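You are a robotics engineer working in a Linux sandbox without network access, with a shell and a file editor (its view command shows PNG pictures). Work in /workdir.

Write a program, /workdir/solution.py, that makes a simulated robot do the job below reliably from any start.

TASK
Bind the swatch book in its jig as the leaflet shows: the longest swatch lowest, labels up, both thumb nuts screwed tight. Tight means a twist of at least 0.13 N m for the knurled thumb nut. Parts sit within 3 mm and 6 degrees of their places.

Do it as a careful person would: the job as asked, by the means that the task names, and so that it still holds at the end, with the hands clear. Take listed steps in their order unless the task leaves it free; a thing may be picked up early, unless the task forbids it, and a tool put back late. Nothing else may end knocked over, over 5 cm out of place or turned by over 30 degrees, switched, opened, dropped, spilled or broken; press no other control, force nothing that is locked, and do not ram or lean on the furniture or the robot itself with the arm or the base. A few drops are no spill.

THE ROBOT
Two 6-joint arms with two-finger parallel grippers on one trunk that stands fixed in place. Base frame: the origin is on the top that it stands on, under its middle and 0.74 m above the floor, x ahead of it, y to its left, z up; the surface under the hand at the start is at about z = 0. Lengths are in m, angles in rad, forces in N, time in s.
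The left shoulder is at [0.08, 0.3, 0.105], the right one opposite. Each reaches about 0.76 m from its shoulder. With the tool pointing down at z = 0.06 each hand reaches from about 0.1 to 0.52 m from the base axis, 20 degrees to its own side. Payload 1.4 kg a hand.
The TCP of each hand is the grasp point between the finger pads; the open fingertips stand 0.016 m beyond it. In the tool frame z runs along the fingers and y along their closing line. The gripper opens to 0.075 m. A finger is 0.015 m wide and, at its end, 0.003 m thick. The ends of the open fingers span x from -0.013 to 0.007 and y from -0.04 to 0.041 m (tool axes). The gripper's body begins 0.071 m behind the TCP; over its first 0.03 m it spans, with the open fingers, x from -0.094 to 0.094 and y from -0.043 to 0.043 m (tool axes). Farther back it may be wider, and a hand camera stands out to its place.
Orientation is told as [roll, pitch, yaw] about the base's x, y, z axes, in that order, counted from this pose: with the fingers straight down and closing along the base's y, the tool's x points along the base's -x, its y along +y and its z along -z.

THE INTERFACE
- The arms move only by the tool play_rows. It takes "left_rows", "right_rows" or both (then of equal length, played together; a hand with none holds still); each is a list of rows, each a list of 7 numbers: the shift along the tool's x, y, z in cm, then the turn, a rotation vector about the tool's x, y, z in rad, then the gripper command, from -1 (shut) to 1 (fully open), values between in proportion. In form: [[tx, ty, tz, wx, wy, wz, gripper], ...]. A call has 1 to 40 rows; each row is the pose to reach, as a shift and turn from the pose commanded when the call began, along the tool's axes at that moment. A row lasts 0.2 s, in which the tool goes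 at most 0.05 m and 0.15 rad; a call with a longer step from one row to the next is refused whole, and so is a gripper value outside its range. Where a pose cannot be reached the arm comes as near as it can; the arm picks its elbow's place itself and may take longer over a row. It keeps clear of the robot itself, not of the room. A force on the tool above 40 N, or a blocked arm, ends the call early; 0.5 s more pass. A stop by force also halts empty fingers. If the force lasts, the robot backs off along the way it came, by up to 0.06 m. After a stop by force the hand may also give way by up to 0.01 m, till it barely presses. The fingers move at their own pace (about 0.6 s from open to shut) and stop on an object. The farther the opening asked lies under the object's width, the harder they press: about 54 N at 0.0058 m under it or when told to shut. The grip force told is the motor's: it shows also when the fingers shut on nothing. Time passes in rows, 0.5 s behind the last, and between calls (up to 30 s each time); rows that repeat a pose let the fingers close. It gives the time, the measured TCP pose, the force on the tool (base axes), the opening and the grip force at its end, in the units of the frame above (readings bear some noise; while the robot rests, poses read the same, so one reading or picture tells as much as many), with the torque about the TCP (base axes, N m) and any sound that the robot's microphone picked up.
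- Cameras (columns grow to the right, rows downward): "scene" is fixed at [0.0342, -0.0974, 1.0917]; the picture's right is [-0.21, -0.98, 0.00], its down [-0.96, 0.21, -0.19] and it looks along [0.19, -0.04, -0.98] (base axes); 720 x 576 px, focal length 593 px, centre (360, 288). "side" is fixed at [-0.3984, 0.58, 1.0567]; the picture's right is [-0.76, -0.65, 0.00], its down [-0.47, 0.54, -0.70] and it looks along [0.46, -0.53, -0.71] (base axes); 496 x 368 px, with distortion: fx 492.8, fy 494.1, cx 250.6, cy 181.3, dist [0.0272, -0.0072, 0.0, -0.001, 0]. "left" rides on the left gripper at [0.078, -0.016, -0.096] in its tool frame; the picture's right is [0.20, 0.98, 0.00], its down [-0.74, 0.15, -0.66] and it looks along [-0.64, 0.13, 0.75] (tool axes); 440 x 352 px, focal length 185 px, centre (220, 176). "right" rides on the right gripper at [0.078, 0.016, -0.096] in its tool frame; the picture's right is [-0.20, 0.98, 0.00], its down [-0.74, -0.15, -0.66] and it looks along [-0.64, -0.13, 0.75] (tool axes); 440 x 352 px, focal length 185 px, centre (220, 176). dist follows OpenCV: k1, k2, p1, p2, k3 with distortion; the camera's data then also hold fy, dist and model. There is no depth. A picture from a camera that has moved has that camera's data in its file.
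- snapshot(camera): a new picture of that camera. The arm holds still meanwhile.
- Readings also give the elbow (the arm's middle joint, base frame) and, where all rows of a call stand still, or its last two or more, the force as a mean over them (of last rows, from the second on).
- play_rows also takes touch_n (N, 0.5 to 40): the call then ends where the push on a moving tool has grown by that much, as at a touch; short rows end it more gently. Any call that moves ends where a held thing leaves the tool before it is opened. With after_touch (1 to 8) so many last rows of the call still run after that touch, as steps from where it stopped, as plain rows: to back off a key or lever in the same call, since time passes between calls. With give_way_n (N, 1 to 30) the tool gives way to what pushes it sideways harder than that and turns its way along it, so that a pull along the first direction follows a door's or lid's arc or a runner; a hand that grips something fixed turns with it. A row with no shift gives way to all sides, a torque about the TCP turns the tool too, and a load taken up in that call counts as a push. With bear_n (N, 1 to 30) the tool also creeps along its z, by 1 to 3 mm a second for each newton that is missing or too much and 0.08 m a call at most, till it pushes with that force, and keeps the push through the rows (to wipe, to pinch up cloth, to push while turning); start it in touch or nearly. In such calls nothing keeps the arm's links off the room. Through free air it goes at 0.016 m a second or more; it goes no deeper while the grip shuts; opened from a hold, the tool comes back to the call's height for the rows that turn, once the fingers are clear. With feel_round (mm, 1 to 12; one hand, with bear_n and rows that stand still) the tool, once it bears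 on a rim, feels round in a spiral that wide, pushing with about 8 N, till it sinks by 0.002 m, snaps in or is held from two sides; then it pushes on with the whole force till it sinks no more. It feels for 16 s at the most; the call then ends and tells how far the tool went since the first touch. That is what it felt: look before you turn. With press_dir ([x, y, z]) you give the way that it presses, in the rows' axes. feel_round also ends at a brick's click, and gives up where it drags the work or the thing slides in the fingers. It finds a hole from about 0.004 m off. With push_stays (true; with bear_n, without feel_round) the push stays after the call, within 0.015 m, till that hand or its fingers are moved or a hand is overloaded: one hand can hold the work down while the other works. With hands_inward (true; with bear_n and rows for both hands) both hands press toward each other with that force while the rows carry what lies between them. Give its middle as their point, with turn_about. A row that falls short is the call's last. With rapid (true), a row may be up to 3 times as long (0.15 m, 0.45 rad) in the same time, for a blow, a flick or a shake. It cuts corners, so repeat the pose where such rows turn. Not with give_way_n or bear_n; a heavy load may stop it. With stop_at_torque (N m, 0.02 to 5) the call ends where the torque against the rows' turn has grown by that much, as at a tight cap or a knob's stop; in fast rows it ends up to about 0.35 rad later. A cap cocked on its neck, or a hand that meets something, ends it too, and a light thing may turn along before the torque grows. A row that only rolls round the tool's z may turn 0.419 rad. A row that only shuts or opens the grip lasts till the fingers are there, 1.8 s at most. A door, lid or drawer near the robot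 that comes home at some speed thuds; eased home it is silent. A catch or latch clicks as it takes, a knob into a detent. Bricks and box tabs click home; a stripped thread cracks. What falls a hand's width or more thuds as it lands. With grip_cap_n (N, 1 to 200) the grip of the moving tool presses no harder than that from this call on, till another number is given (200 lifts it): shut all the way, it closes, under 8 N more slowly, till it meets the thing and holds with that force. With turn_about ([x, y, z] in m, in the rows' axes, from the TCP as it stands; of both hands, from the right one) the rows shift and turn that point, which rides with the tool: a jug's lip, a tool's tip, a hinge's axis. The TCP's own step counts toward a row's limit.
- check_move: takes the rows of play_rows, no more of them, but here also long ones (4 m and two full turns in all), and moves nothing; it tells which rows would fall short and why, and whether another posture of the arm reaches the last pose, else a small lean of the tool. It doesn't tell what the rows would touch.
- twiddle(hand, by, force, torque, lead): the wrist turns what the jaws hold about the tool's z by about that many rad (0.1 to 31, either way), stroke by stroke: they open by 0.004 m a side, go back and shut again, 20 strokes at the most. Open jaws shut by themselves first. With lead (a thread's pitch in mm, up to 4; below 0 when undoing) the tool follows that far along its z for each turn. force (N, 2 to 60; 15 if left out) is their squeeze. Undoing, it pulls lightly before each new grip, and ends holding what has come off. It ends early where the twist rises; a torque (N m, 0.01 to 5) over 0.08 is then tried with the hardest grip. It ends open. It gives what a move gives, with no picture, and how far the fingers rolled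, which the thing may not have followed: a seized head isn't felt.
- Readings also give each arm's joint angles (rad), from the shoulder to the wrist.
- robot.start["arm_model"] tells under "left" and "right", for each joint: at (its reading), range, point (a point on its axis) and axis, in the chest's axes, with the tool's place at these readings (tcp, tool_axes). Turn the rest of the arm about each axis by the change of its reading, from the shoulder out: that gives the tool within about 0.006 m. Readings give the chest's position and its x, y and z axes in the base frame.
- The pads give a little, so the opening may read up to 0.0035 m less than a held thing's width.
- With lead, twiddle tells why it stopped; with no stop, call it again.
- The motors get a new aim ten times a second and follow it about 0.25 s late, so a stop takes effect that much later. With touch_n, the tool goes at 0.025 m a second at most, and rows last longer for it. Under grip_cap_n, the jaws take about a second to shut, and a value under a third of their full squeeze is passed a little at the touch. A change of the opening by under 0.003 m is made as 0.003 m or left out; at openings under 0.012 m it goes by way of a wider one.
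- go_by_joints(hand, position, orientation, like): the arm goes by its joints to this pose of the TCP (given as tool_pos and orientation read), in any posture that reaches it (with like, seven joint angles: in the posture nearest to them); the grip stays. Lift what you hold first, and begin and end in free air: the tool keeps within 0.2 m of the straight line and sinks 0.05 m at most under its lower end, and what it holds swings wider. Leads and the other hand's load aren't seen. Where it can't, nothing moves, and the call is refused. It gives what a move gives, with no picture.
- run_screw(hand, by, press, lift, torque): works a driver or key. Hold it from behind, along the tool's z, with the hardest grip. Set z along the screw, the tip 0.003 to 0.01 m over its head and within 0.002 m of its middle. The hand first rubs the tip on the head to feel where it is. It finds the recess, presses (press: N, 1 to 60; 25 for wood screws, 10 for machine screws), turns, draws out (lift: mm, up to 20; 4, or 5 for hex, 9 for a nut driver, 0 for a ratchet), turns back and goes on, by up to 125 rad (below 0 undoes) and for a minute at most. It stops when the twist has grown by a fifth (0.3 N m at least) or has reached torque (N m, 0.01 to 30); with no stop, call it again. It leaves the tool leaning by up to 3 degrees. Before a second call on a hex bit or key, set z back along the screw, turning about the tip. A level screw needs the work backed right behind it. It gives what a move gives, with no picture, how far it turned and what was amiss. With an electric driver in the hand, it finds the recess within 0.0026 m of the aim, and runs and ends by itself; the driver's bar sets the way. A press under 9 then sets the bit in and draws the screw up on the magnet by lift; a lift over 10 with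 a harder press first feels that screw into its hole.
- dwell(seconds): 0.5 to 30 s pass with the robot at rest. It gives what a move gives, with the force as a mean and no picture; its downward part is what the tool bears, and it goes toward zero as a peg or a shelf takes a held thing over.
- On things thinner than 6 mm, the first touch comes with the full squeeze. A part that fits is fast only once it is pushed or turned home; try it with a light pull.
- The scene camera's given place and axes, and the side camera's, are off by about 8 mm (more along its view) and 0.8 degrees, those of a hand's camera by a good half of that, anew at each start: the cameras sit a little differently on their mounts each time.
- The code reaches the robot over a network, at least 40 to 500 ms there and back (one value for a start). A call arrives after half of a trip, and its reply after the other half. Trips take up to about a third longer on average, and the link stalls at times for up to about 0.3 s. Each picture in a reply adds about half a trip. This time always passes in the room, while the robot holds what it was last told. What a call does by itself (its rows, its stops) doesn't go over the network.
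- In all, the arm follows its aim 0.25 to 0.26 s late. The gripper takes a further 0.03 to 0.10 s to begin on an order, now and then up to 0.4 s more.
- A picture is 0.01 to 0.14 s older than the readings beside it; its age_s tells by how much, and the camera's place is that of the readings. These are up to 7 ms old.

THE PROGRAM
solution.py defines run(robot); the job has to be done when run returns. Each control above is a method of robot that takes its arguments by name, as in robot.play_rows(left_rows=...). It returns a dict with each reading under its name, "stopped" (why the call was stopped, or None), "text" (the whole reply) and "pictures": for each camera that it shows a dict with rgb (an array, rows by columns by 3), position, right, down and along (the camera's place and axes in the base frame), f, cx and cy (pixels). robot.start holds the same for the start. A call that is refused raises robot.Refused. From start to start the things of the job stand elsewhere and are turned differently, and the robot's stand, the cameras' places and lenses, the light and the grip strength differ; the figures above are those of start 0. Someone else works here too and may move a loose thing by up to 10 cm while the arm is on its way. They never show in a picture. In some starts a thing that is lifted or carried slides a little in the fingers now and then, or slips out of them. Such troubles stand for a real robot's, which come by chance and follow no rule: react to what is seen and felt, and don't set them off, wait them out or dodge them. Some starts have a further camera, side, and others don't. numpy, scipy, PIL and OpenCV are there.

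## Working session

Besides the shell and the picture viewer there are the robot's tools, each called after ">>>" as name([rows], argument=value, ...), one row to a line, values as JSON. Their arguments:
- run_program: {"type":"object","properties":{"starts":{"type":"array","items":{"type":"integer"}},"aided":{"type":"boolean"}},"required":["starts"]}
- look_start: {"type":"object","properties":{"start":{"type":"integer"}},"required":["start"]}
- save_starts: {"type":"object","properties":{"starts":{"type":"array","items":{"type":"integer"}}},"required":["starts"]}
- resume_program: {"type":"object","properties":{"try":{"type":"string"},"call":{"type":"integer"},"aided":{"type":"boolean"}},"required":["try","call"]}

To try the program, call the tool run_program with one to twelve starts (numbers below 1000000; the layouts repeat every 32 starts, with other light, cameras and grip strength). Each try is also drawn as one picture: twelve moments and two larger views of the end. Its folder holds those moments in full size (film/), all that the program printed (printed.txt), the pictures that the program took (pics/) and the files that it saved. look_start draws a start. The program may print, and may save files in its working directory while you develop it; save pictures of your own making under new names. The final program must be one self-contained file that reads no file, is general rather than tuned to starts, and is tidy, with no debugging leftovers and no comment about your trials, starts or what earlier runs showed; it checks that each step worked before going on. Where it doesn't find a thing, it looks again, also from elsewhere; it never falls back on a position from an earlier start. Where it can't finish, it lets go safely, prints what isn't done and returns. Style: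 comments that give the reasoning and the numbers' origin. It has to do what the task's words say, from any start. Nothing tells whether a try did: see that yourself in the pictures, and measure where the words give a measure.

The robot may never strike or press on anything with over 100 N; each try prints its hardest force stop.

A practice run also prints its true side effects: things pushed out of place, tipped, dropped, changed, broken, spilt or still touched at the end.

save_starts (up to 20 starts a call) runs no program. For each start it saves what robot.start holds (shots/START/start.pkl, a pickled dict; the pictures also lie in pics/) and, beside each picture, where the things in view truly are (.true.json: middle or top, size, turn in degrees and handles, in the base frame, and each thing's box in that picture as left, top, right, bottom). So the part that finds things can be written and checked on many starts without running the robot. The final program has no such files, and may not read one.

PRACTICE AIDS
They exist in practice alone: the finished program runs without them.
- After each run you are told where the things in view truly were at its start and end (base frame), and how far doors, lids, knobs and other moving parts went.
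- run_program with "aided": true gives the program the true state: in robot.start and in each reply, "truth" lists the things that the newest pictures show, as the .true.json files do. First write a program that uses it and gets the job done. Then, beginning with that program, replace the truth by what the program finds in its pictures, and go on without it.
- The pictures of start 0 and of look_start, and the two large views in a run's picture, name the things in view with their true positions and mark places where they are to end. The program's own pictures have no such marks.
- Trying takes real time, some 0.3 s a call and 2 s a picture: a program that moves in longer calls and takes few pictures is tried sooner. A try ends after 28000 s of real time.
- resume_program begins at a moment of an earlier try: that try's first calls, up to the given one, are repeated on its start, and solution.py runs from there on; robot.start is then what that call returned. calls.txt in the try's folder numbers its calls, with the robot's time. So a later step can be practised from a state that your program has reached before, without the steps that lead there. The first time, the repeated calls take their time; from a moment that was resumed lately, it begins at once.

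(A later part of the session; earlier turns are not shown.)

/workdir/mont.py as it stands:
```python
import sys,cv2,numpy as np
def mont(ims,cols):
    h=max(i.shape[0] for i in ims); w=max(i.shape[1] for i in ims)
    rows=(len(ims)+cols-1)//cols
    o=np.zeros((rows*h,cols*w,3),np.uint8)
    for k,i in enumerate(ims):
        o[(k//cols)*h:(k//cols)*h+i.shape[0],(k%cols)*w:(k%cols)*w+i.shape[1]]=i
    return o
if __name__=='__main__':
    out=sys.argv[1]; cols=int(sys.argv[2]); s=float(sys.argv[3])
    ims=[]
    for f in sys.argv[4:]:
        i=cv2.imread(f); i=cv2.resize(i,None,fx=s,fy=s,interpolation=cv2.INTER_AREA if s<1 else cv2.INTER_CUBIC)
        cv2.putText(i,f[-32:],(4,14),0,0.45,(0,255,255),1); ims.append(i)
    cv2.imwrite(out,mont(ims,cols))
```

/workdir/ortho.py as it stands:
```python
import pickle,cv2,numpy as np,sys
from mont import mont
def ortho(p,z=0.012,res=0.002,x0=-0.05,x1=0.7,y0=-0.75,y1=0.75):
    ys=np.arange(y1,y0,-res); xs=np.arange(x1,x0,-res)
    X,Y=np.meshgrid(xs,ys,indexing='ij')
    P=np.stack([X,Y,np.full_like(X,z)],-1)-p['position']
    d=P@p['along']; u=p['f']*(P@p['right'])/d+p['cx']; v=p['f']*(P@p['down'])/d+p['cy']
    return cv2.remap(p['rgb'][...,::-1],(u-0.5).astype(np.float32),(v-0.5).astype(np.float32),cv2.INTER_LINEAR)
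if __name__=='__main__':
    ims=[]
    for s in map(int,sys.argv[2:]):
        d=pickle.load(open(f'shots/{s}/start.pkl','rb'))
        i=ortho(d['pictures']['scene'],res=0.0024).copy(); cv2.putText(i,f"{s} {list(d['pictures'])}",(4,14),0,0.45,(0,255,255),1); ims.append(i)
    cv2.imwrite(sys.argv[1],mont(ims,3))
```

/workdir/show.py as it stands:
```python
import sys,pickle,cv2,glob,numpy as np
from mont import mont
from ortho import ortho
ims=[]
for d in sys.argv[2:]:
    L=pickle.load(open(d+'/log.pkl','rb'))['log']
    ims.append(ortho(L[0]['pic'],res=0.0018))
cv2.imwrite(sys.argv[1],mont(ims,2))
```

View /workdir/v/a.png

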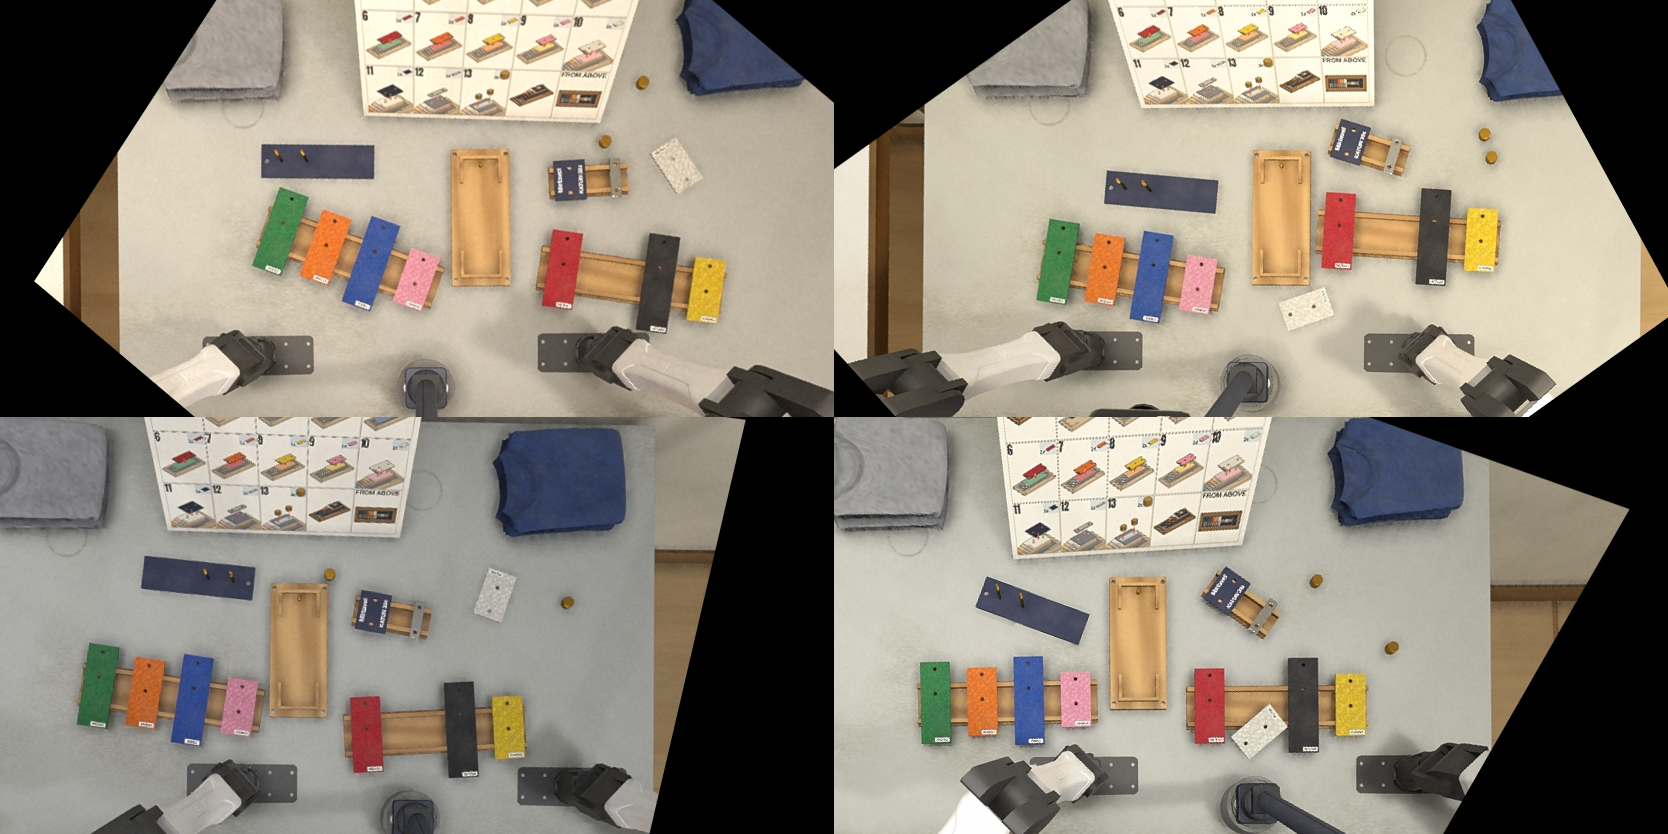

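View /workdir/v/b.png

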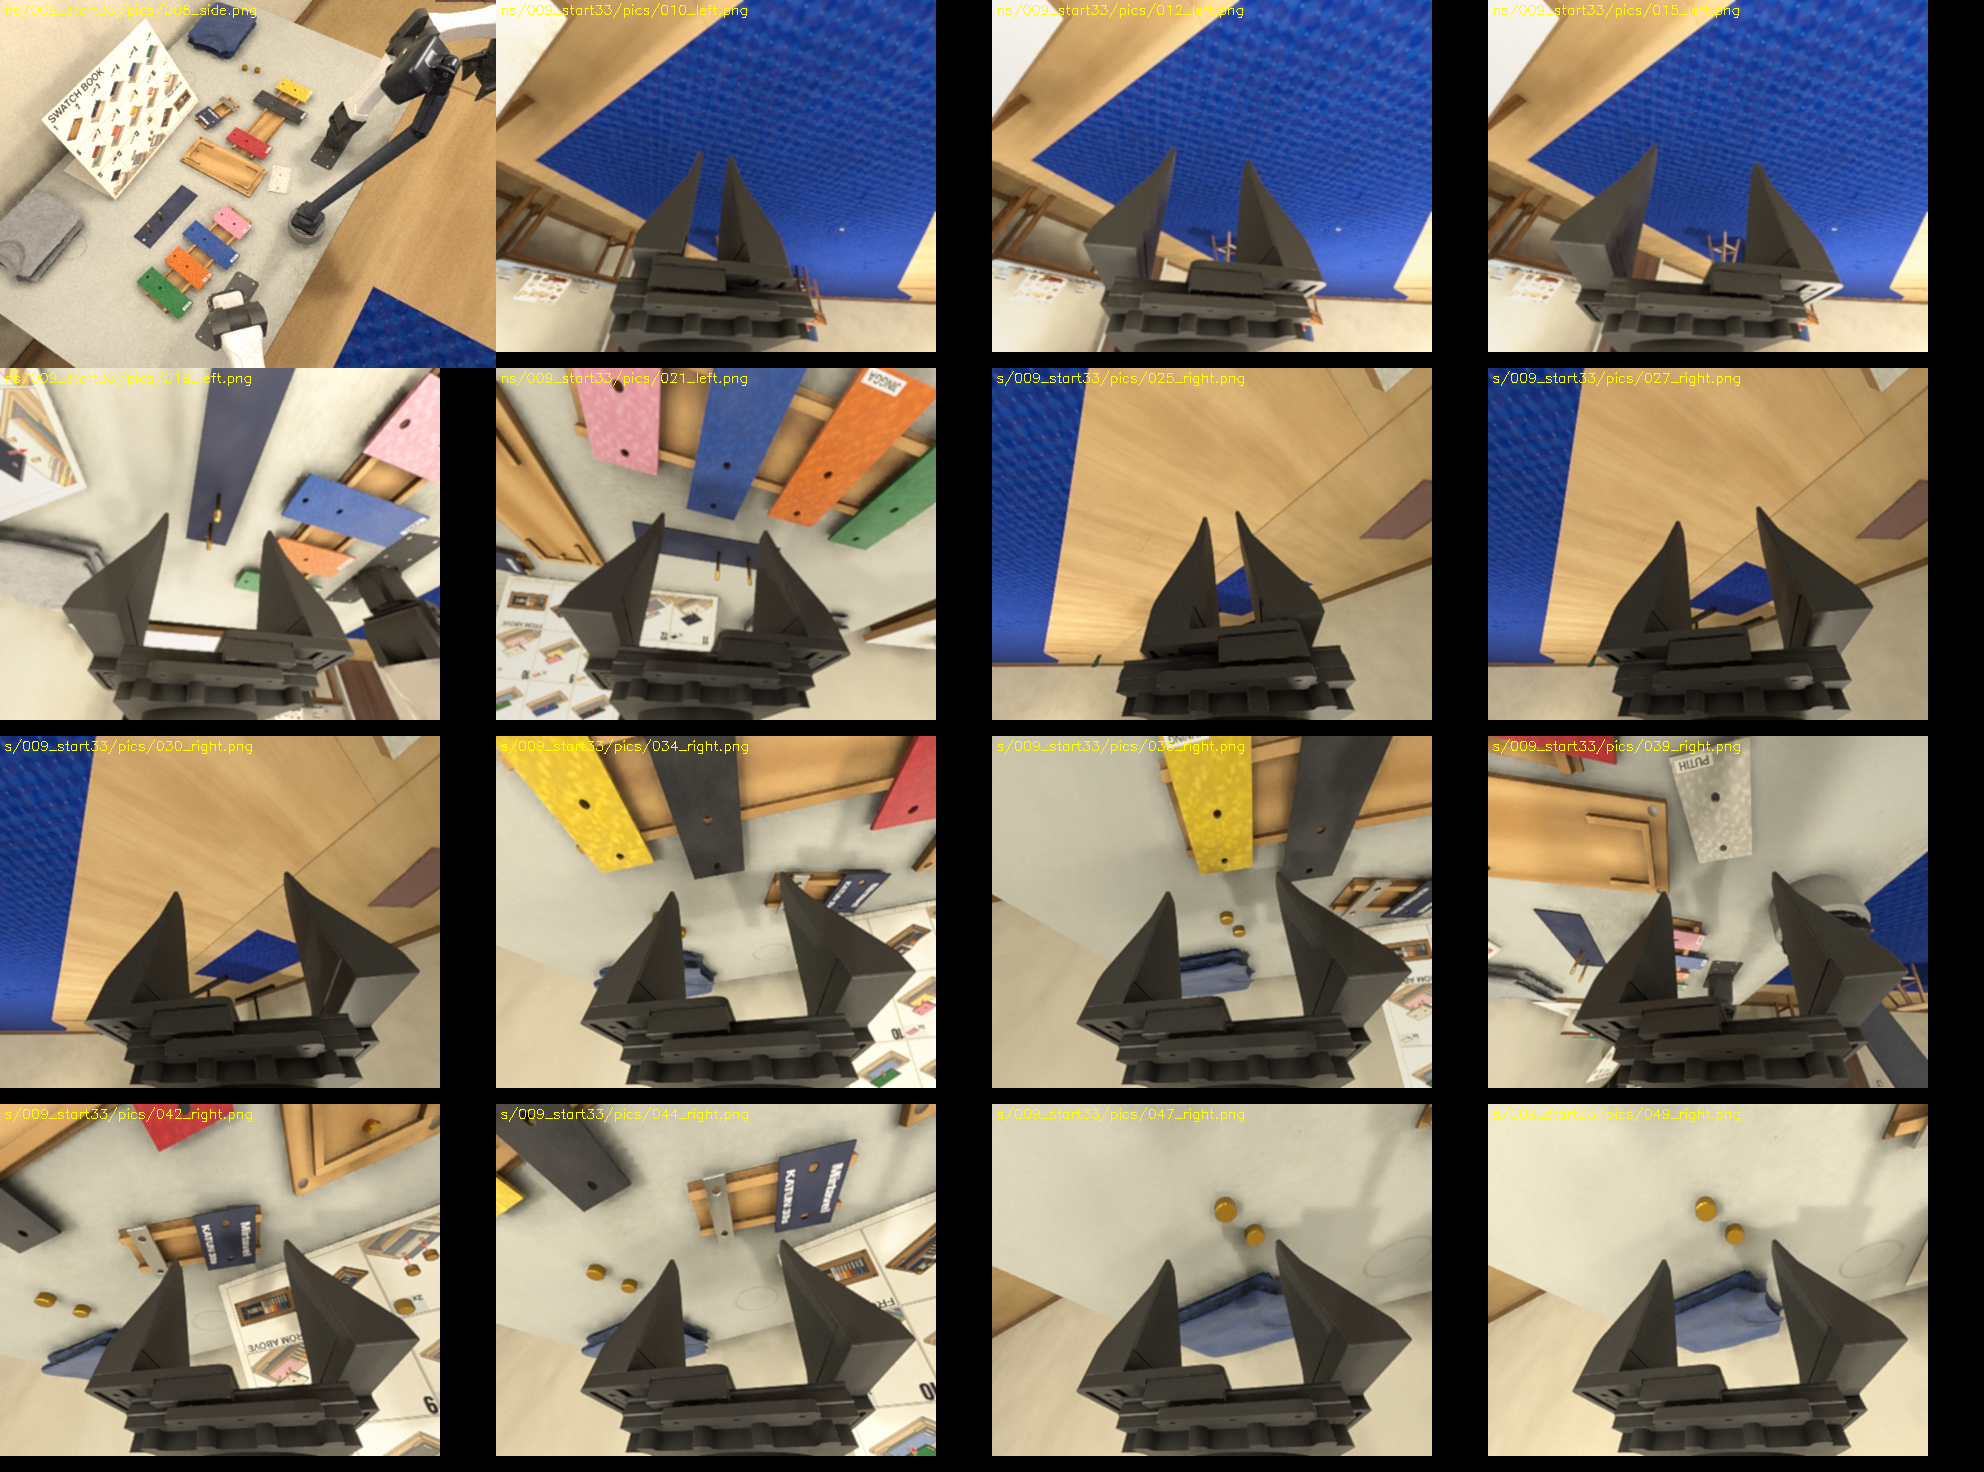

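>>> run_program(starts=[36,37,42,43,46,47,48,50,55,58,59,62], aided=true)

```text
start 36: the program ran to its end; ended at 78 s after 40 calls; force stops 0; side effects: none; picture: runs/010_start36/film.png
truly, at the start (base frame, m): back board middle [0.378, 0.235, 0.025], turned -5.0 degrees; black swatch card middle [0.234, -0.305, 0.014], turned -81.0 degrees; blue swatch card middle [0.24, 0.189, 0.014], turned -80.0 degrees; green swatch card middle [0.21, 0.356, 0.014], turned -80.0 degrees; red swatch card middle [0.208, -0.137, 0.014], turned -81.0 degrees; orange swatch card middle [0.225, 0.272, 0.014], turned -80.0 degrees; yellow swatch card middle [0.248, -0.389, 0.014], turned -81.0 degrees; pink swatch card middle [0.256, 0.105, 0.014], turned -80.0 degrees; white swatch card middle [0.421, -0.102, 0.017], turned 63.0 degrees; header card middle [0.393, -0.121, 0.014], turned -92.0 degrees; binding strip middle [0.391, -0.201, 0.014], turned -92.0 degrees; knurled thumb nut middle [0.366, -0.396, 0.007], turned 13.0 degrees; knurled thumb nut middle [0.371, -0.262, 0.007], turned 93.0 degrees; ribbed rest middle [0.392, -0.156, 0.006], turned -92.0 degrees; ribbed rest middle [0.233, 0.228, 0.006], turned -80.0 degrees; ribbed rest middle [0.227, -0.26, 0.006], turned -81.0 degrees
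truly, at the end (base frame, m): back board middle [0.378, 0.235, 0.025], turned -5.0 degrees; black swatch card middle [0.234, -0.305, 0.014], turned -81.0 degrees; blue swatch card middle [0.24, 0.189, 0.014], turned -80.0 degrees; green swatch card middle [0.21, 0.356, 0.014], turned -80.0 degrees; red swatch card middle [0.208, -0.137, 0.014], turned -81.0 degrees; orange swatch card middle [0.225, 0.272, 0.014], turned -80.0 degrees; yellow swatch card middle [0.248, -0.389, 0.014], turned -81.0 degrees; pink swatch card middle [0.256, 0.105, 0.014], turned -80.0 degrees; white swatch card middle [0.421, -0.102, 0.017], turned 63.0 degrees; header card middle [0.393, -0.121, 0.014], turned -92.0 degrees; binding strip middle [0.391, -0.201, 0.014], turned -92.0 degrees; knurled thumb nut middle [0.366, -0.396, 0.007], turned 13.0 degrees; knurled thumb nut middle [0.371, -0.262, 0.007], turned 93.0 degrees; ribbed rest middle [0.227, -0.26, 0.006], turned -81.0 degrees; ribbed rest middle [0.233, 0.228, 0.006], turned -80.0 degrees; folded grey t-shirt middle [0.603, 0.462, 0.01], turned -2.0 degrees

start 37: the program ran to its end; ended at 90 s after 40 calls; force stops 0; side effects: none; picture: runs/010_start37/film.png
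truly, at the start (base frame, m): back board middle [0.36, 0.163, 0.025], turned 12.0 degrees; black swatch card middle [0.286, -0.329, 0.014], turned -85.0 degrees; blue swatch card middle [0.187, 0.229, 0.014], turned -93.0 degrees; green swatch card middle [0.197, 0.398, 0.014], turned -93.0 degrees; red swatch card middle [0.272, -0.159, 0.014], turned -85.0 degrees; orange swatch card middle [0.192, 0.313, 0.014], turned -93.0 degrees; yellow swatch card middle [0.293, -0.413, 0.014], turned -85.0 degrees; pink swatch card middle [0.182, 0.144, 0.014], turned -93.0 degrees; white swatch card middle [0.541, -0.27, 0.002], turned 92.0 degrees; header card middle [0.4, -0.13, 0.014], turned -90.0 degrees; binding strip middle [0.4, -0.21, 0.014], turned -90.0 degrees; knurled thumb nut middle [0.469, -0.057, 0.007], turned -63.0 degrees; knurled thumb nut middle [0.084, -0.135, 0.007], turned 99.0 degrees; ribbed rest middle [0.282, -0.284, 0.006], turned -85.0 degrees; ribbed rest middle [0.4, -0.165, 0.006], turned -90.0 degrees; ribbed rest middle [0.189, 0.268, 0.006], turned -93.0 degrees
truly, at the end (base frame, m): back board middle [0.36, 0.163, 0.025], turned 12.0 degrees; black swatch card middle [0.286, -0.329, 0.014], turned -85.0 degrees; blue swatch card middle [0.187, 0.229, 0.014], turned -93.0 degrees; green swatch card middle [0.197, 0.398, 0.014], turned -93.0 degrees; red swatch card middle [0.272, -0.159, 0.014], turned -85.0 degrees; orange swatch card middle [0.192, 0.313, 0.014], turned -93.0 degrees; yellow swatch card middle [0.293, -0.413, 0.014], turned -85.0 degrees; pink swatch card middle [0.182, 0.144, 0.014], turned -93.0 degrees; white swatch card middle [0.541, -0.27, 0.002], turned 92.0 degrees; header card middle [0.4, -0.13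, 0.014], turned -90.0 degrees; binding strip middle [0.4, -0.21, 0.014], turned -90.0 degrees; knurled thumb nut middle [0.469, -0.057, 0.007], turned -63.0 degrees; knurled thumb nut middle [0.084, -0.135, 0.007], turned 99.0 degrees; ribbed rest middle [0.282, -0.284, 0.006], turned -85.0 degrees; ribbed rest middle [0.189, 0.268, 0.006], turned -93.0 degrees; folded grey t-shirt middle [0.603, 0.462, 0.01], turned -2.0 degrees

start 42: the program ran to its end; ended at 72 s after 40 calls; force stops 0; side effects: none; picture: runs/010_start42/film.png
truly, at the start (base frame, m): back board middle [0.408, 0.46, 0.025], turned 11.0 degrees; black swatch card middle [0.243, -0.223, 0.014], turned -84.0 degrees; blue swatch card middle [0.224, 0.302, 0.014], turned -74.0 degrees; green swatch card middle [0.177, 0.466, 0.014], turned -74.0 degrees; red swatch card middle [0.226, -0.054, 0.014], turned -84.0 degrees; orange swatch card middle [0.2, 0.384, 0.014], turned -74.0 degrees; yellow swatch card middle [0.251, -0.308, 0.014], turned -84.0 degrees; pink swatch card middle [0.247, 0.22, 0.014], turned -74.0 degrees; white swatch card middle [0.299, 0.077, 0.012], turned -174.0 degrees; header card middle [0.41, -0.035, 0.014], turned -86.0 degrees; binding strip middle [0.416, -0.115, 0.014], turned -86.0 degrees; knurled thumb nut middle [0.433, -0.222, 0.007], turned 30.0 degrees; knurled thumb nut middle [0.463, -0.317, 0.007], turned -86.0 degrees; binding leaflet middle [0.576, 0.176, 0.133], turned -91.0 degrees; ribbed rest middle [0.213, 0.341, 0.006], turned -74.0 degrees; ribbed rest middle [0.238, -0.178, 0.006], turned -84.0 degrees
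truly, at the end (base frame, m): back board middle [0.408, 0.46, 0.025], turned 11.0 degrees; black swatch card middle [0.243, -0.223, 0.014], turned -84.0 degrees; blue swatch card middle [0.224, 0.302, 0.014], turned -74.0 degrees; green swatch card middle [0.177, 0.466, 0.014], turned -74.0 degrees; red swatch card middle [0.226, -0.054, 0.014], turned -84.0 degrees; orange swatch card middle [0.2, 0.384, 0.014], turned -74.0 degrees; yellow swatch card middle [0.251, -0.308, 0.014], turned -84.0 degrees; pink swatch card middle [0.247, 0.22, 0.014], turned -74.0 degrees; white swatch card middle [0.299, 0.077, 0.012], turned -174.0 degrees; header card middle [0.41, -0.035, 0.014], turned -86.0 degrees; binding strip middle [0.416, -0.115, 0.014], turned -86.0 degrees; knurled thumb nut middle [0.433, -0.222, 0.007], turned 30.0 degrees; knurled thumb nut middle [0.463, -0.317, 0.007], turned -86.0 degrees; ribbed rest middle [0.213, 0.341, 0.006], turned -74.0 degrees; ribbed rest middle [0.238, -0.178, 0.006], turned -84.0 degrees; folded grey t-shirt middle [0.603, 0.562, 0.01], turned -2.0 degrees

start 43: the program ran to its end; ended at 70 s after 40 calls; force stops 0; side effects: none; picture: runs/010_start43/film.png
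truly, at the start (base frame, m): back board middle [0.389, 0.26, 0.025], turned -13.0 degrees; black swatch card middle [0.262, -0.28, 0.014], turned -77.0 degrees; blue swatch card middle [0.215, 0.217, 0.014], turned -98.0 degrees; green swatch card middle [0.24, 0.385, 0.014], turned -98.0 degrees; red swatch card middle [0.225, -0.114, 0.014], turned -77.0 degrees; orange swatch card middle [0.227, 0.301, 0.014], turned -98.0 degrees; yellow swatch card middle [0.281, -0.363, 0.014], turned -77.0 degrees; pink swatch card middle [0.202, 0.133, 0.014], turned -98.0 degrees; white swatch card middle [0.296, 0.069, 0.009], turned 96.0 degrees; header card middle [0.4, -0.13, 0.014], turned -90.0 degrees; binding strip middle [0.4, -0.21, 0.014], turned -90.0 degrees; knurled thumb nut middle [0.428, -0.339, 0.007], turned 92.0 degrees; knurled thumb nut middle [0.432, -0.449, 0.007], turned 162.0 degrees; ribbed rest middle [0.4, -0.165, 0.006], turned -90.0 degrees; ribbed rest middle [0.252, -0.236, 0.006], turned -77.0 degrees; ribbed rest middle [0.221, 0.256, 0.006], turned -98.0 degrees
truly, at the end (base frame, m): back board middle [0.389, 0.26, 0.025], turned -13.0 degrees; black swatch card middle [0.262, -0.28, 0.014], turned -77.0 degrees; blue swatch card middle [0.215, 0.217, 0.014], turned -98.0 degrees; green swatch card middle [0.24, 0.385, 0.014], turned -98.0 degrees; red swatch card middle [0.225, -0.114, 0.014], turned -77.0 degrees; orange swatch card middle [0.227, 0.301, 0.014], turned -98.0 degrees; yellow swatch card middle [0.281, -0.363, 0.014], turned -77.0 degrees; pink swatch card middle [0.202, 0.133, 0.014], turned -98.0 degrees; white swatch card middle [0.296, 0.069, 0.009], turned 96.0 degrees; header card middle [0.4, -0.13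, 0.014], turned -90.0 degrees; binding strip middle [0.4, -0.21, 0.014], turned -90.0 degrees; knurled thumb nut middle [0.428, -0.339, 0.007], turned 92.0 degrees; knurled thumb nut middle [0.415, -0.401, 0.007], turned 178.0 degrees; ribbed rest middle [0.221, 0.256, 0.006], turned -98.0 degrees; ribbed rest middle [0.252, -0.236, 0.006], turned -77.0 degrees; folded blue t-shirt middle [0.605, -0.46, 0.031], turned 3.0 degrees

start 46: the program ran to its end; ended at 62 s after 40 calls; force stops 1, the hardest at 40 N; side effects: none; picture: runs/010_start46/film.png
truly, at the start (base frame, m): back board middle [0.322, 0.075, 0.025], turned -138.0 degrees; black swatch card middle [0.433, -0.468, 0.014], turned -67.0 degrees; blue swatch card middle [0.213, -0.004, 0.014], turned -54.0 degrees; green swatch card middle [0.113, 0.133, 0.014], turned -54.0 degrees; red swatch card middle [0.366, -0.311, 0.014], turned -67.0 degrees; orange swatch card middle [0.163, 0.064, 0.014], turned -54.0 degrees; yellow swatch card middle [0.466, -0.546, 0.014], turned -67.0 degrees; pink swatch card middle [0.264, -0.073, 0.014], turned -54.0 degrees; white swatch card middle [0.532, -0.296, 0.002], turned 40.0 degrees; header card middle [0.523, -0.201, 0.014], turned -43.0 degrees; binding strip middle [0.581, -0.255, 0.014], turned -43.0 degrees; knurled thumb nut middle [0.456, -0.134, 0.007], turned -81.0 degrees; knurled thumb nut middle [0.679, -0.321, 0.007], turned -137.0 degrees; folded grey t-shirt middle [0.249, 0.405, 0.031], turned 42.0 degrees; folded grey t-shirt middle [0.241, 0.4, 0.01], turned 43.0 degrees; ribbed rest middle [0.415, -0.426, 0.006], turned -67.0 degrees
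truly, at the end (base frame, m): back board middle [0.322, 0.075, 0.025], turned -138.0 degrees; black swatch card middle [0.433, -0.468, 0.014], turned -67.0 degrees; blue swatch card middle [0.213, -0.004, 0.014], turned -54.0 degrees; green swatch card middle [0.113, 0.133, 0.014], turned -54.0 degrees; red swatch card middle [0.366, -0.311, 0.014], turned -67.0 degrees; orange swatch card middle [0.163, 0.064, 0.014], turned -54.0 degrees; yellow swatch card middle [0.466, -0.546, 0.014], turned -67.0 degrees; pink swatch card middle [0.264, -0.073, 0.014], turned -54.0 degrees; white swatch card middle [0.532, -0.296, 0.002], turned 40.0 degrees; header card middle [0.523, -0.201, 0.014], turned -43.0 degrees; binding strip middle [0.581, -0.255, 0.014], turned -43.0 degrees; knurled thumb nut middle [0.456, -0.134, 0.007], turned -81.0 degrees; knurled thumb nut middle [0.679, -0.321, 0.007], turned -137.0 degrees; ribbed rest middle [0.415, -0.426, 0.006], turned -67.0 degrees; ribbed rest middle [0.19, 0.028, 0.006], turned -54.0 degrees; ribbed rest middle [0.548, -0.225, 0.006], turned -43.0 degrees
he arm would meet the robot's body; short by 0.007 m and 0.035 rad)
right_tool_pos: [-0.2068, -0.5692, 0.1612]
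right_orientation: [0.0, -0.206, -2.339]
right_ft_force: [6.4, 7.2, -4.7]
right_wrist_torque: [-0.03, 0.04, 0.05]
right_opening: 0.075
right_grasp_force: 0.0
right_joint angles: [-2.351, 0.421, 0.0, 1.152, 1.363, 1.567, -0.012]
right_elbow: [-0.03, -0.3911, 0.346]
left joints allow a turn about the tool's z of: [0.175, -1.222]
chest position: [0.0, -0.0001, 0.1048]
chest axes: [[1.0, 0.0, 0.0], [0.0, 1.0, 0.0], [0.0, 0.0, 1.0]]
stops so far: 1, the hardest at 40 N
t: 19.4
left_tool_pos: [0.0073, 0.0427, 0.2311]
left_orientation: [-0.107, -0.279, -1.452]
left_ft_force: [1.3, 5.2, -6.2]
left_wrist_torque: [0.14, 0.02, -0.05]
left_opening: 0.075
left_grasp_force: 0.1
left_joint angles: [1.71, -0.063, 0.0, 1.447, 1.461, 1.539, 0.25]
left_elbow: [0.0601, 0.297, 0.3689]
left hand out of reach, approached as far as the arm can: row 3 (row 3: the arm would meet the robot's body; short by 0.004 m and 0.017 rad)
right_tool_pos: [-0.2069, -0.5693, 0.1612]
right_orientation: [0.0, -0.206, -2.339]
right_ft_force: [5.7, 5.5, -5.0]
right_wrist_torque: [-0.01, 0.03, 0.0]
right_opening: 0.075
right_grasp_force: 0.2
right_joint angles: [-2.351, 0.421, 0.0, 1.152, 1.363, 1.567, -0.012]
right_elbow: [-0.03, -0.3911, 0.346]
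left joints allow a turn about the tool's z of: [0.0, 0.0]
chest position: [0.0, -0.0001, 0.1048]
chest axes: [[1.0, 0.0, 0.0], [0.0, 1.0, 0.0], [0.0, 0.0, 1.0]]
stops so far: 1, the hardest at 40 N
t: 20.9
left_tool_pos: [0.0789, 0.0739, 0.2849]
left_orientation: [-0.12, -0.471, -1.169]
left_ft_force: [-1.2, -4.5, 5.1]
left_wrist_torque: [-0.13, -0.03, 0.07]
left_opening: 0.075
left_grasp_force: 0.1
left_joint angles: [1.445, -0.251, 0.0, 1.391, 1.515, 1.578, 0.244]
left_elbow: [0.0539, 0.3451, 0.3612]
left hand out of reach, approached as far as the arm can: row 4 (row 4: joint 4 at its end (1 is at the shoulder); short by 0.011 m and 0.035 rad)
right_tool_pos: [-0.207, -0.5694, 0.1613]
right_orientation: [0.0, -0.206, -2.339]
right_ft_force: [6.0, 4.8, -5.1]
right_wrist_torque: [-0.07, 0.02, 0.03]
right_opening: 0.075
right_grasp_force: 0.1
right_joint angles: [-2.351, 0.421, 0.0, 1.152, 1.363, 1.567, -0.012]
right_elbow: [-0.03, -0.3911, 0.346]
left joints allow a turn about the tool's z of: [2.443, -1.92]
chest position: [0.0, -0.0001, 0.1048]
chest axes: [[1.0, 0.0, 0.0], [0.0, 1.0, 0.0], [0.0, 0.0, 1.0]]
stops so far: 1, the hardest at 40 N

start 47: the program ran to its end; ended at 76 s after 40 calls; force stops 0; side effects: none; picture: runs/010_start47/film.png
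truly, at the start (base frame, m): back board middle [0.404, 0.42, 0.025], turned 171.0 degrees; black swatch card middle [0.263, -0.098, 0.014], turned -84.0 degrees; blue swatch card middle [0.263, 0.405, 0.014], turned -90.0 degrees; green swatch card middle [0.263, 0.575, 0.014], turned -90.0 degrees; red swatch card middle [0.246, 0.071, 0.014], turned -84.0 degrees; orange swatch card middle [0.263, 0.49, 0.014], turned -90.0 degrees; yellow swatch card middle [0.272, -0.183, 0.014], turned -84.0 degrees; pink swatch card middle [0.263, 0.32, 0.014], turned -90.0 degrees; white swatch card middle [0.127, 0.143, 0.002], turned -177.0 degrees; header card middle [0.403, 0.068, 0.014], turned -94.0 degrees; binding strip middle [0.396, -0.012, 0.014], turned -94.0 degrees; knurled thumb nut middle [0.038, -0.108, 0.007], turned -130.0 degrees; knurled thumb nut middle [0.439, -0.276, 0.007], turned 119.0 degrees; binding leaflet middle [0.588, 0.274, 0.133], turned -85.0 degrees; folded blue t-shirt middle [0.605, -0.26, 0.031], turned 3.0 degrees; ribbed rest middle [0.263, 0.445, 0.006], turned -90.0 degrees
truly, at the end (base frame, m): back board middle [0.404, 0.42, 0.025], turned 171.0 degrees; black swatch card middle [0.263, -0.098, 0.014], turned -84.0 degrees; blue swatch card middle [0.263, 0.405, 0.014], turned -90.0 degrees; green swatch card middle [0.263, 0.575, 0.014], turned -90.0 degrees; red swatch card middle [0.246, 0.071, 0.014], turned -84.0 degrees; orange swatch card middle [0.263, 0.49, 0.014], turned -90.0 degrees; yellow swatch card middle [0.272, -0.183, 0.014], turned -84.0 degrees; pink swatch card middle [0.263, 0.32, 0.014], turned -90.0 degrees; white swatch card middle [0.127, 0.143, 0.002], turned -177.0 degrees; header card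 middle [0.403, 0.068, 0.014], turned -94.0 degrees; binding strip middle [0.396, -0.012, 0.014], turned -94.0 degrees; knurled thumb nut middle [0.038, -0.108, 0.007], turned -130.0 degrees; knurled thumb nut middle [0.439, -0.276, 0.007], turned 119.0 degrees; ribbed rest middle [0.263, 0.445, 0.006], turned -90.0 degrees; binding leaflet middle [0.588, 0.274, 0.133], turned -85.0 degrees; folded grey t-shirt middle [0.603, 0.662, 0.01], turned -2.0 degrees

start 48: the program ran to its end; ended at 67 s after 38 calls; force stops 0; side effects: none; picture: runs/010_start48/film.png
truly, at the start (base frame, m): back board middle [0.404, 0.138, 0.025], turned -17.0 degrees; black swatch card middle [0.201, -0.384, 0.014], turned -80.0 degrees; blue swatch card middle [0.235, 0.127, 0.014], turned -86.0 degrees; green swatch card middle [0.224, 0.296, 0.014], turned -86.0 degrees; red swatch card middle [0.17, -0.217, 0.014], turned -80.0 degrees; orange swatch card middle [0.229, 0.211, 0.014], turned -86.0 degrees; yellow swatch card middle [0.216, -0.468, 0.014], turned -80.0 degrees; pink swatch card middle [0.24, 0.042, 0.014], turned -86.0 degrees; white swatch card middle [0.361, -0.525, 0.012], turned -106.0 degrees; header card middle [0.399, -0.209, 0.014], turned -107.0 degrees; binding strip middle [0.376, -0.285, 0.014], turned -107.0 degrees; knurled thumb nut middle [0.468, -0.195, 0.007], turned 171.0 degrees; ribbed rest middle [0.192, -0.34, 0.006], turned -80.0 degrees; folded grey t-shirt middle [0.613, 0.36, 0.031], turned -3.0 degrees; folded grey t-shirt middle [0.603, 0.362, 0.01], turned -2.0 degrees; ribbed rest middle [0.232, 0.167, 0.006], turned -86.0 degrees
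truly, at the end (base frame, m): back board middle [0.404, 0.138, 0.025], turned -17.0 degrees; black swatch card middle [0.201, -0.384, 0.014], turned -80.0 degrees; blue swatch card middle [0.235, 0.127, 0.014], turned -86.0 degrees; green swatch card middle [0.224, 0.296, 0.014], turned -86.0 degrees; red swatch card middle [0.17, -0.217, 0.014], turned -80.0 degrees; orange swatch card middle [0.229, 0.211, 0.014], turned -86.0 degrees; yellow swatch card middle [0.216, -0.468, 0.014], turned -80.0 degrees; pink swatch card middle [0.24, 0.042, 0.014], turned -86.0 degrees; white swatch card middle [0.361, -0.525, 0.012], turned -106.0 degrees; header card middle [0.399, -0.209, 0.014], turned -107.0 degrees; binding strip middle [0.376, -0.285, 0.014], turned -107.0 degrees; knurled thumb nut middle [0.468, -0.195, 0.007], turned 171.0 degrees; ribbed rest middle [0.192, -0.34, 0.006], turned -80.0 degrees; ribbed rest middle [0.389, -0.242, 0.006], turned -107.0 degrees; ribbed rest middle [0.232, 0.167, 0.006], turned -86.0 degrees; folded blue t-shirt middle [0.605, -0.56, 0.031], turned 3.0 degrees

start 50: the program ran to its end; ended at 75 s after 40 calls; force stops 0; side effects: none; picture: runs/010_start50/film.png
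truly, at the start (base frame, m): back board middle [0.397, 0.096, 0.025], turned -18.0 degrees; black swatch card middle [0.236, -0.515, 0.014], turned -96.0 degrees; blue swatch card middle [0.166, -0.014, 0.014], turned -79.0 degrees; green swatch card middle [0.133, 0.153, 0.014], turned -79.0 degrees; red swatch card middle [0.253, -0.346, 0.014], turned -96.0 degrees; orange swatch card middle [0.149, 0.069, 0.014], turned -79.0 degrees; yellow swatch card middle [0.227, -0.6, 0.014], turned -96.0 degrees; pink swatch card middle [0.183, -0.097, 0.014], turned -79.0 degrees; white swatch card middle [0.297, -0.169, 0.012], turned -46.0 degrees; header card middle [0.396, -0.348, 0.014], turned -78.0 degrees; binding strip middle [0.413, -0.426, 0.014], turned -78.0 degrees; knurled thumb nut middle [0.255, -0.264, 0.007], turned -13.0 degrees; knurled thumb nut middle [0.427, -0.538, 0.007], turned -22.0 degrees; ribbed rest middle [0.404, -0.382, 0.006], turned -78.0 degrees; binding leaflet middle [0.605, -0.208, 0.133], turned -92.0 degrees; folded grey t-shirt middle [0.613, 0.26, 0.031], turned -3.0 degrees
truly, at the end (base frame, m): back board middle [0.397, 0.096, 0.025], turned -18.0 degrees; black swatch card middle [0.236, -0.515, 0.014], turned -96.0 degrees; blue swatch card middle [0.166, -0.014, 0.014], turned -79.0 degrees; green swatch card middle [0.133, 0.153, 0.014], turned -79.0 degrees; red swatch card middle [0.253, -0.346, 0.014], turned -96.0 degrees; orange swatch card middle [0.149, 0.069, 0.014], turned -79.0 degrees; yellow swatch card middle [0.227, -0.6, 0.014], turned -96.0 degrees; pink swatch card middle [0.183, -0.097, 0.014], turned -79.0 degrees; white swatch card middle [0.297, -0.169, 0.012], turned -46.0 degrees; header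 card middle [0.396, -0.348, 0.014], turned -78.0 degrees; binding strip middle [0.413, -0.426, 0.014], turned -78.0 degrees; knurled thumb nut middle [0.255, -0.264, 0.007], turned -13.0 degrees; knurled thumb nut middle [0.427, -0.538, 0.007], turned -22.0 degrees; ribbed rest middle [0.24, -0.471, 0.006], turned -96.0 degrees; ribbed rest middle [0.404, -0.382, 0.006], turned -78.0 degrees; low button pot middle [0.265, 0.815, 0.025], turned -90.0 degrees

start 55: the program ran to its end; ended at 67 s after 40 calls; force stops 0; side effects: none; picture: runs/010_start55/film.png
truly, at the start (base frame, m): back board middle [0.42, 0.339, 0.025], turned 13.0 degrees; black swatch card middle [0.248, -0.309, 0.014], turned -91.0 degrees; blue swatch card middle [0.249, 0.238, 0.014], turned -95.0 degrees; green swatch card middle [0.263, 0.408, 0.014], turned -95.0 degrees; red swatch card middle [0.249, -0.139, 0.014], turned -91.0 degrees; orange swatch card middle [0.256, 0.323, 0.014], turned -95.0 degrees; yellow swatch card middle [0.247, -0.394, 0.014], turned -91.0 degrees; pink swatch card middle [0.241, 0.154, 0.014], turned -95.0 degrees; white swatch card middle [0.383, -0.129, 0.017], turned 102.0 degrees; header card middle [0.4, -0.13, 0.014], turned -90.0 degrees; binding strip middle [0.4, -0.21, 0.014], turned -90.0 degrees; knurled thumb nut middle [0.138, -0.213, 0.007], turned -91.0 degrees; knurled thumb nut middle [0.474, -0.259, 0.007], turned -58.0 degrees; ribbed rest middle [0.4, -0.165, 0.006], turned -90.0 degrees; ribbed rest middle [0.252, 0.278, 0.006], turned -95.0 degrees; ribbed rest middle [0.248, -0.264, 0.006], turned -91.0 degrees
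truly, at the end (base frame, m): back board middle [0.42, 0.339, 0.025], turned 13.0 degrees; black swatch card middle [0.248, -0.309, 0.014], turned -91.0 degrees; blue swatch card middle [0.249, 0.238, 0.014], turned -95.0 degrees; green swatch card middle [0.263, 0.408, 0.014], turned -95.0 degrees; red swatch card middle [0.249, -0.139, 0.014], turned -91.0 degrees; orange swatch card middle [0.256, 0.323, 0.014], turned -95.0 degrees; yellow swatch card middle [0.247, -0.394, 0.014], turned -91.0 degrees; pink swatch card middle [0.241, 0.154, 0.014], turned -95.0 degrees; white swatch card middle [0.383, -0.129, 0.017], turned 102.0 degrees; header card middle [0.4, -0.13, 0.014], turned -90.0 degrees; binding strip middle [0.4, -0.21, 0.014], turned -90.0 degrees; knurled thumb nut middle [0.138, -0.213, 0.007], turned -91.0 degrees; knurled thumb nut middle [0.474, -0.259, 0.007], turned -58.0 degrees; ribbed rest middle [0.252, 0.278, 0.006], turned -95.0 degrees; ribbed rest middle [0.248, -0.264, 0.006], turned -91.0 degrees; folded grey t-shirt middle [0.603, 0.462, 0.01], turned -2.0 degrees
t: 60.1
left_tool_pos: [0.2412, 0.4893, 0.1606]
left_orientation: [0.014, -0.12, 0.808]
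left_ft_force: [-2.6, -3.0, -3.0]
left_wrist_torque: [0.16, -0.05, 0.09]
left_opening: 0.0748
left_grasp_force: 0.1
left_joint angles: [-0.799, 0.026, 0.0, 1.642, 1.351, 1.587, 0.009]
left_elbow: [0.0791, 0.319, 0.369]
right_tool_pos: [0.1547, -0.2035, 0.1064]
right_orientation: [-0.011, -0.228, 0.78]
right_ft_force: [2.5, 0.8, 2.9]
right_wrist_torque: [0.05, -0.13, -0.11]
right_opening: 0.0751
right_grasp_force: 0.1
right_joint angles: [0.805, -0.592, 0.0, 2.297, 1.208, 1.587, 0.024]
right_elbow: [-0.028, -0.392, 0.3239]
right hand out of reach, approached as far as the arm can: row 9 (row 9: the arm would meet the robot's body; short by 0.009 m and 0.035 rad)
right joints allow a turn about the tool's z of: [1.745, 0.0]
chest position: [-0.0002, -0.0, 0.1052]
chest axes: [[1.0, 0.0, 0.0], [0.0, 1.0, 0.0], [0.0, 0.0, 1.0]]

start 58: the program ran to its end; ended at 72 s after 40 calls; force stops 0; side effects: none; picture: runs/010_start58/film.png
truly, at the start (base frame, m): back board middle [0.412, 0.269, 0.025], turned -6.0 degrees; black swatch card middle [0.229, -0.282, 0.014], turned -89.0 degrees; blue swatch card middle [0.235, 0.226, 0.014], turned -77.0 degrees; green swatch card middle [0.197, 0.392, 0.014], turned -77.0 degrees; red swatch card middle [0.226, -0.112, 0.014], turned -89.0 degrees; orange swatch card middle [0.216, 0.309, 0.014], turned -77.0 degrees; yellow swatch card middle [0.231, -0.367, 0.014], turned -89.0 degrees; pink swatch card middle [0.254, 0.144, 0.014], turned -77.0 degrees; white swatch card middle [0.128, -0.473, 0.002], turned 65.0 degrees; header card middle [0.413, -0.156, 0.014], turned -78.0 degrees; binding strip middle [0.43, -0.234, 0.014], turned -78.0 degrees; knurled thumb nut middle [0.33, -0.164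, 0.007], turned 111.0 degrees; knurled thumb nut middle [0.445, -0.449, 0.007], turned 117.0 degrees; ribbed rest middle [0.42, -0.19, 0.006], turned -78.0 degrees; ribbed rest middle [0.226, 0.265, 0.006], turned -77.0 degrees; ribbed rest middle [0.228, -0.237, 0.006], turned -89.0 degrees
truly, at the end (base frame, m): back board middle [0.412, 0.269, 0.025], turned -6.0 degrees; black swatch card middle [0.229, -0.282, 0.014], turned -89.0 degrees; blue swatch card middle [0.235, 0.226, 0.014], turned -77.0 degrees; green swatch card middle [0.197, 0.392, 0.014], turned -77.0 degrees; red swatch card middle [0.226, -0.112, 0.014], turned -89.0 degrees; orange swatch card middle [0.216, 0.309, 0.014], turned -77.0 degrees; yellow swatch card middle [0.231, -0.367, 0.014], turned -89.0 degrees; pink swatch card middle [0.254, 0.144, 0.014], turned -77.0 degrees; white swatch card middle [0.128, -0.473, 0.002], turned 65.0 degrees; header card middle [0.413, -0.156, 0.014], turned -78.0 degrees; binding strip middle [0.43, -0.234, 0.014], turned -78.0 degrees; knurled thumb nut middle [0.33, -0.164, 0.007], turned 111.0 degrees; knurled thumb nut middle [0.445, -0.449, 0.007], turned 117.0 degrees; ribbed rest middle [0.226, 0.265, 0.006], turned -77.0 degrees; ribbed rest middle [0.228, -0.237, 0.006], turned -89.0 degrees; ribbed rest middle [0.42, -0.19, 0.006], turned -78.0 degrees

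start 59: the program ran to its end; ended at 76 s after 40 calls; force stops 0; side effects: none; picture: runs/010_start59/film.png
truly, at the start (base frame, m): back board middle [0.398, 0.42, 0.025], turned -3.0 degrees; black swatch card middle [0.177, -0.102, 0.014], turned -81.0 degrees; blue swatch card middle [0.265, 0.388, 0.014], turned -89.0 degrees; green swatch card middle [0.261, 0.558, 0.014], turned -89.0 degrees; red swatch card middle [0.15, 0.066, 0.014], turned -81.0 degrees; orange swatch card middle [0.263, 0.473, 0.014], turned -89.0 degrees; yellow swatch card middle [0.191, -0.185, 0.014], turned -81.0 degrees; pink swatch card middle [0.267, 0.303, 0.014], turned -89.0 degrees; white swatch card middle [0.325, -0.09, 0.009], turned -169.0 degrees; header card middle [0.323, 0.054, 0.014], turned -92.0 degrees; binding strip middle [0.321, -0.026, 0.014], turned -92.0 degrees; knurled thumb nut middle [0.391, -0.225, 0.007], turned 162.0 degrees; knurled thumb nut middle [0.5, -0.083, 0.007], turned -156.0 degrees; binding leaflet middle [0.573, 0.23, 0.133], turned -84.0 degrees; ribbed rest middle [0.264, 0.428, 0.006], turned -89.0 degrees; folded blue t-shirt middle [0.605, -0.26, 0.031], turned 3.0 degrees
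truly, at the end (base frame, m): back board middle [0.398, 0.42, 0.025], turned -3.0 degrees; black swatch card middle [0.177, -0.102, 0.014], turned -81.0 degrees; blue swatch card middle [0.265, 0.388, 0.014], turned -89.0 degrees; green swatch card middle [0.261, 0.558, 0.014], turned -89.0 degrees; red swatch card middle [0.15, 0.066, 0.014], turned -81.0 degrees; orange swatch card middle [0.263, 0.473, 0.014], turned -89.0 degrees; yellow swatch card middle [0.191, -0.185, 0.014], turned -81.0 degrees; pink swatch card middle [0.267, 0.303, 0.014], turned -89.0 degrees; white swatch card middle [0.325, -0.09, 0.009], turned -169.0 degrees; header card middle [0.323, 0.054, 0.014], turned -92.0 degrees; binding strip middle [0.321, -0.026, 0.014], turned -92.0 degrees; knurled thumb nut middle [0.391, -0.225, 0.007], turned 162.0 degrees; knurled thumb nut middle [0.5, -0.083, 0.007], turned -156.0 degrees; ribbed rest middle [0.264, 0.428, 0.006], turned -89.0 degrees; binding leaflet middle [0.573, 0.23, 0.133], turned -84.0 degrees; folded grey t-shirt middle [0.613, 0.66, 0.031], turned -3.0 degrees

start 62: the program ran to its end; ended at 66 s after 40 calls; force stops 0; side effects: none; picture: runs/010_start62/film.png
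truly, at the start (base frame, m): back board middle [0.377, 0.263, 0.025], turned -1.0 degrees; black swatch card middle [0.249, -0.288, 0.014], turned -86.0 degrees; blue swatch card middle [0.233, 0.244, 0.014], turned -86.0 degrees; green swatch card middle [0.222, 0.413, 0.014], turned -86.0 degrees; red swatch card middle [0.238, -0.118, 0.014], turned -86.0 degrees; orange swatch card middle [0.228, 0.328, 0.014], turned -86.0 degrees; yellow swatch card middle [0.255, -0.373, 0.014], turned -86.0 degrees; pink swatch card middle [0.239, 0.159, 0.014], turned -86.0 degrees; white swatch card middle [0.327, 0.009, 0.012], turned 21.0 degrees; header card middle [0.393, -0.136, 0.014], turned -81.0 degrees; binding strip middle [0.406, -0.215, 0.014], turned -81.0 degrees; knurled thumb nut middle [0.41, -0.313, 0.007], turned -132.0 degrees; knurled thumb nut middle [0.328, -0.443, 0.007], turned -20.0 degrees; ribbed rest middle [0.399, -0.17, 0.006], turned -81.0 degrees; ribbed rest middle [0.246, -0.243, 0.006], turned -86.0 degrees; ribbed rest middle [0.231, 0.284, 0.006], turned -86.0 degrees
truly, at the end (base frame, m): back board middle [0.377, 0.263, 0.025], turned -1.0 degrees; black swatch card middle [0.249, -0.288, 0.014], turned -86.0 degrees; blue swatch card middle [0.233, 0.244, 0.014], turned -86.0 degrees; green swatch card middle [0.222, 0.413, 0.014], turned -86.0 degrees; red swatch card middle [0.238, -0.118, 0.014], turned -86.0 degrees; orange swatch card middle [0.228, 0.328, 0.014], turned -86.0 degrees; yellow swatch card middle [0.255, -0.373, 0.014], turned -86.0 degrees; pink swatch card middle [0.239, 0.159, 0.014], turned -86.0 degrees; white swatch card middle [0.327, 0.009, 0.012], turned 21.0 degrees; header card middle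 [0.393, -0.136, 0.014], turned -81.0 degrees; binding strip middle [0.406, -0.215, 0.014], turned -81.0 degrees; knurled thumb nut middle [0.41, -0.313, 0.007], turned -132.0 degrees; knurled thumb nut middle [0.328, -0.443, 0.007], turned -20.0 degrees; ribbed rest middle [0.231, 0.284, 0.006], turned -86.0 degrees; ribbed rest middle [0.246, -0.243, 0.006], turned -86.0 degrees; folded grey t-shirt middle [0.603, 0.462, 0.01], turned -2.0 degrees
```

```bash
cd /workdir; cat runs/010_start*/printed.txt | cut -c1-200 | head -20; sed -i 's/res=0.0018/res=0.0024/; s/mont(ims,2)/mont(ims,3)/' show.py; python3 show.py v/a.png runs/010_start*
```

```text
t: 2.2
left_tool_pos: [0.3499, 0.3428, 0.1511]
left_orientation: [0.0, -0.1, 0.164]
left_ft_force: [-1.2, -0.1, -0.1]
left_wrist_torque: [-0.02, 0.0, -0.01]
left_opening: 0.075
left_grasp_force: 0.0
left_joint angles: [-0.148, 0.162, 0.0, 1.532, 1.347, 1.573, 0.016]
left_elbow: [0.122, 0.3087, 0.3659]
right_tool_pos: [0.3998, -0.2943, 0.1221]
right_orientation: [0.017, 0.007, 0.019]
right_ft_force: [0.0, -0.7, -0.2]
right_wrist_torque: [0.03, -0.01, 0.04]
right_opening: 0.075
right_grasp_force: 0.1
right_joint angles: [0.009, 0.447, 0.0, 1.29, 1.412, 1.553, -0.009]
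right_elbow: [0.1939, -0.2989, 0.3429]
left joints allow a turn about the tool's z of: [2.094, -2.094]
the left forearm leant on something, up to 13 N
chest position: [0.0, -0.0001, 0.1048]
```

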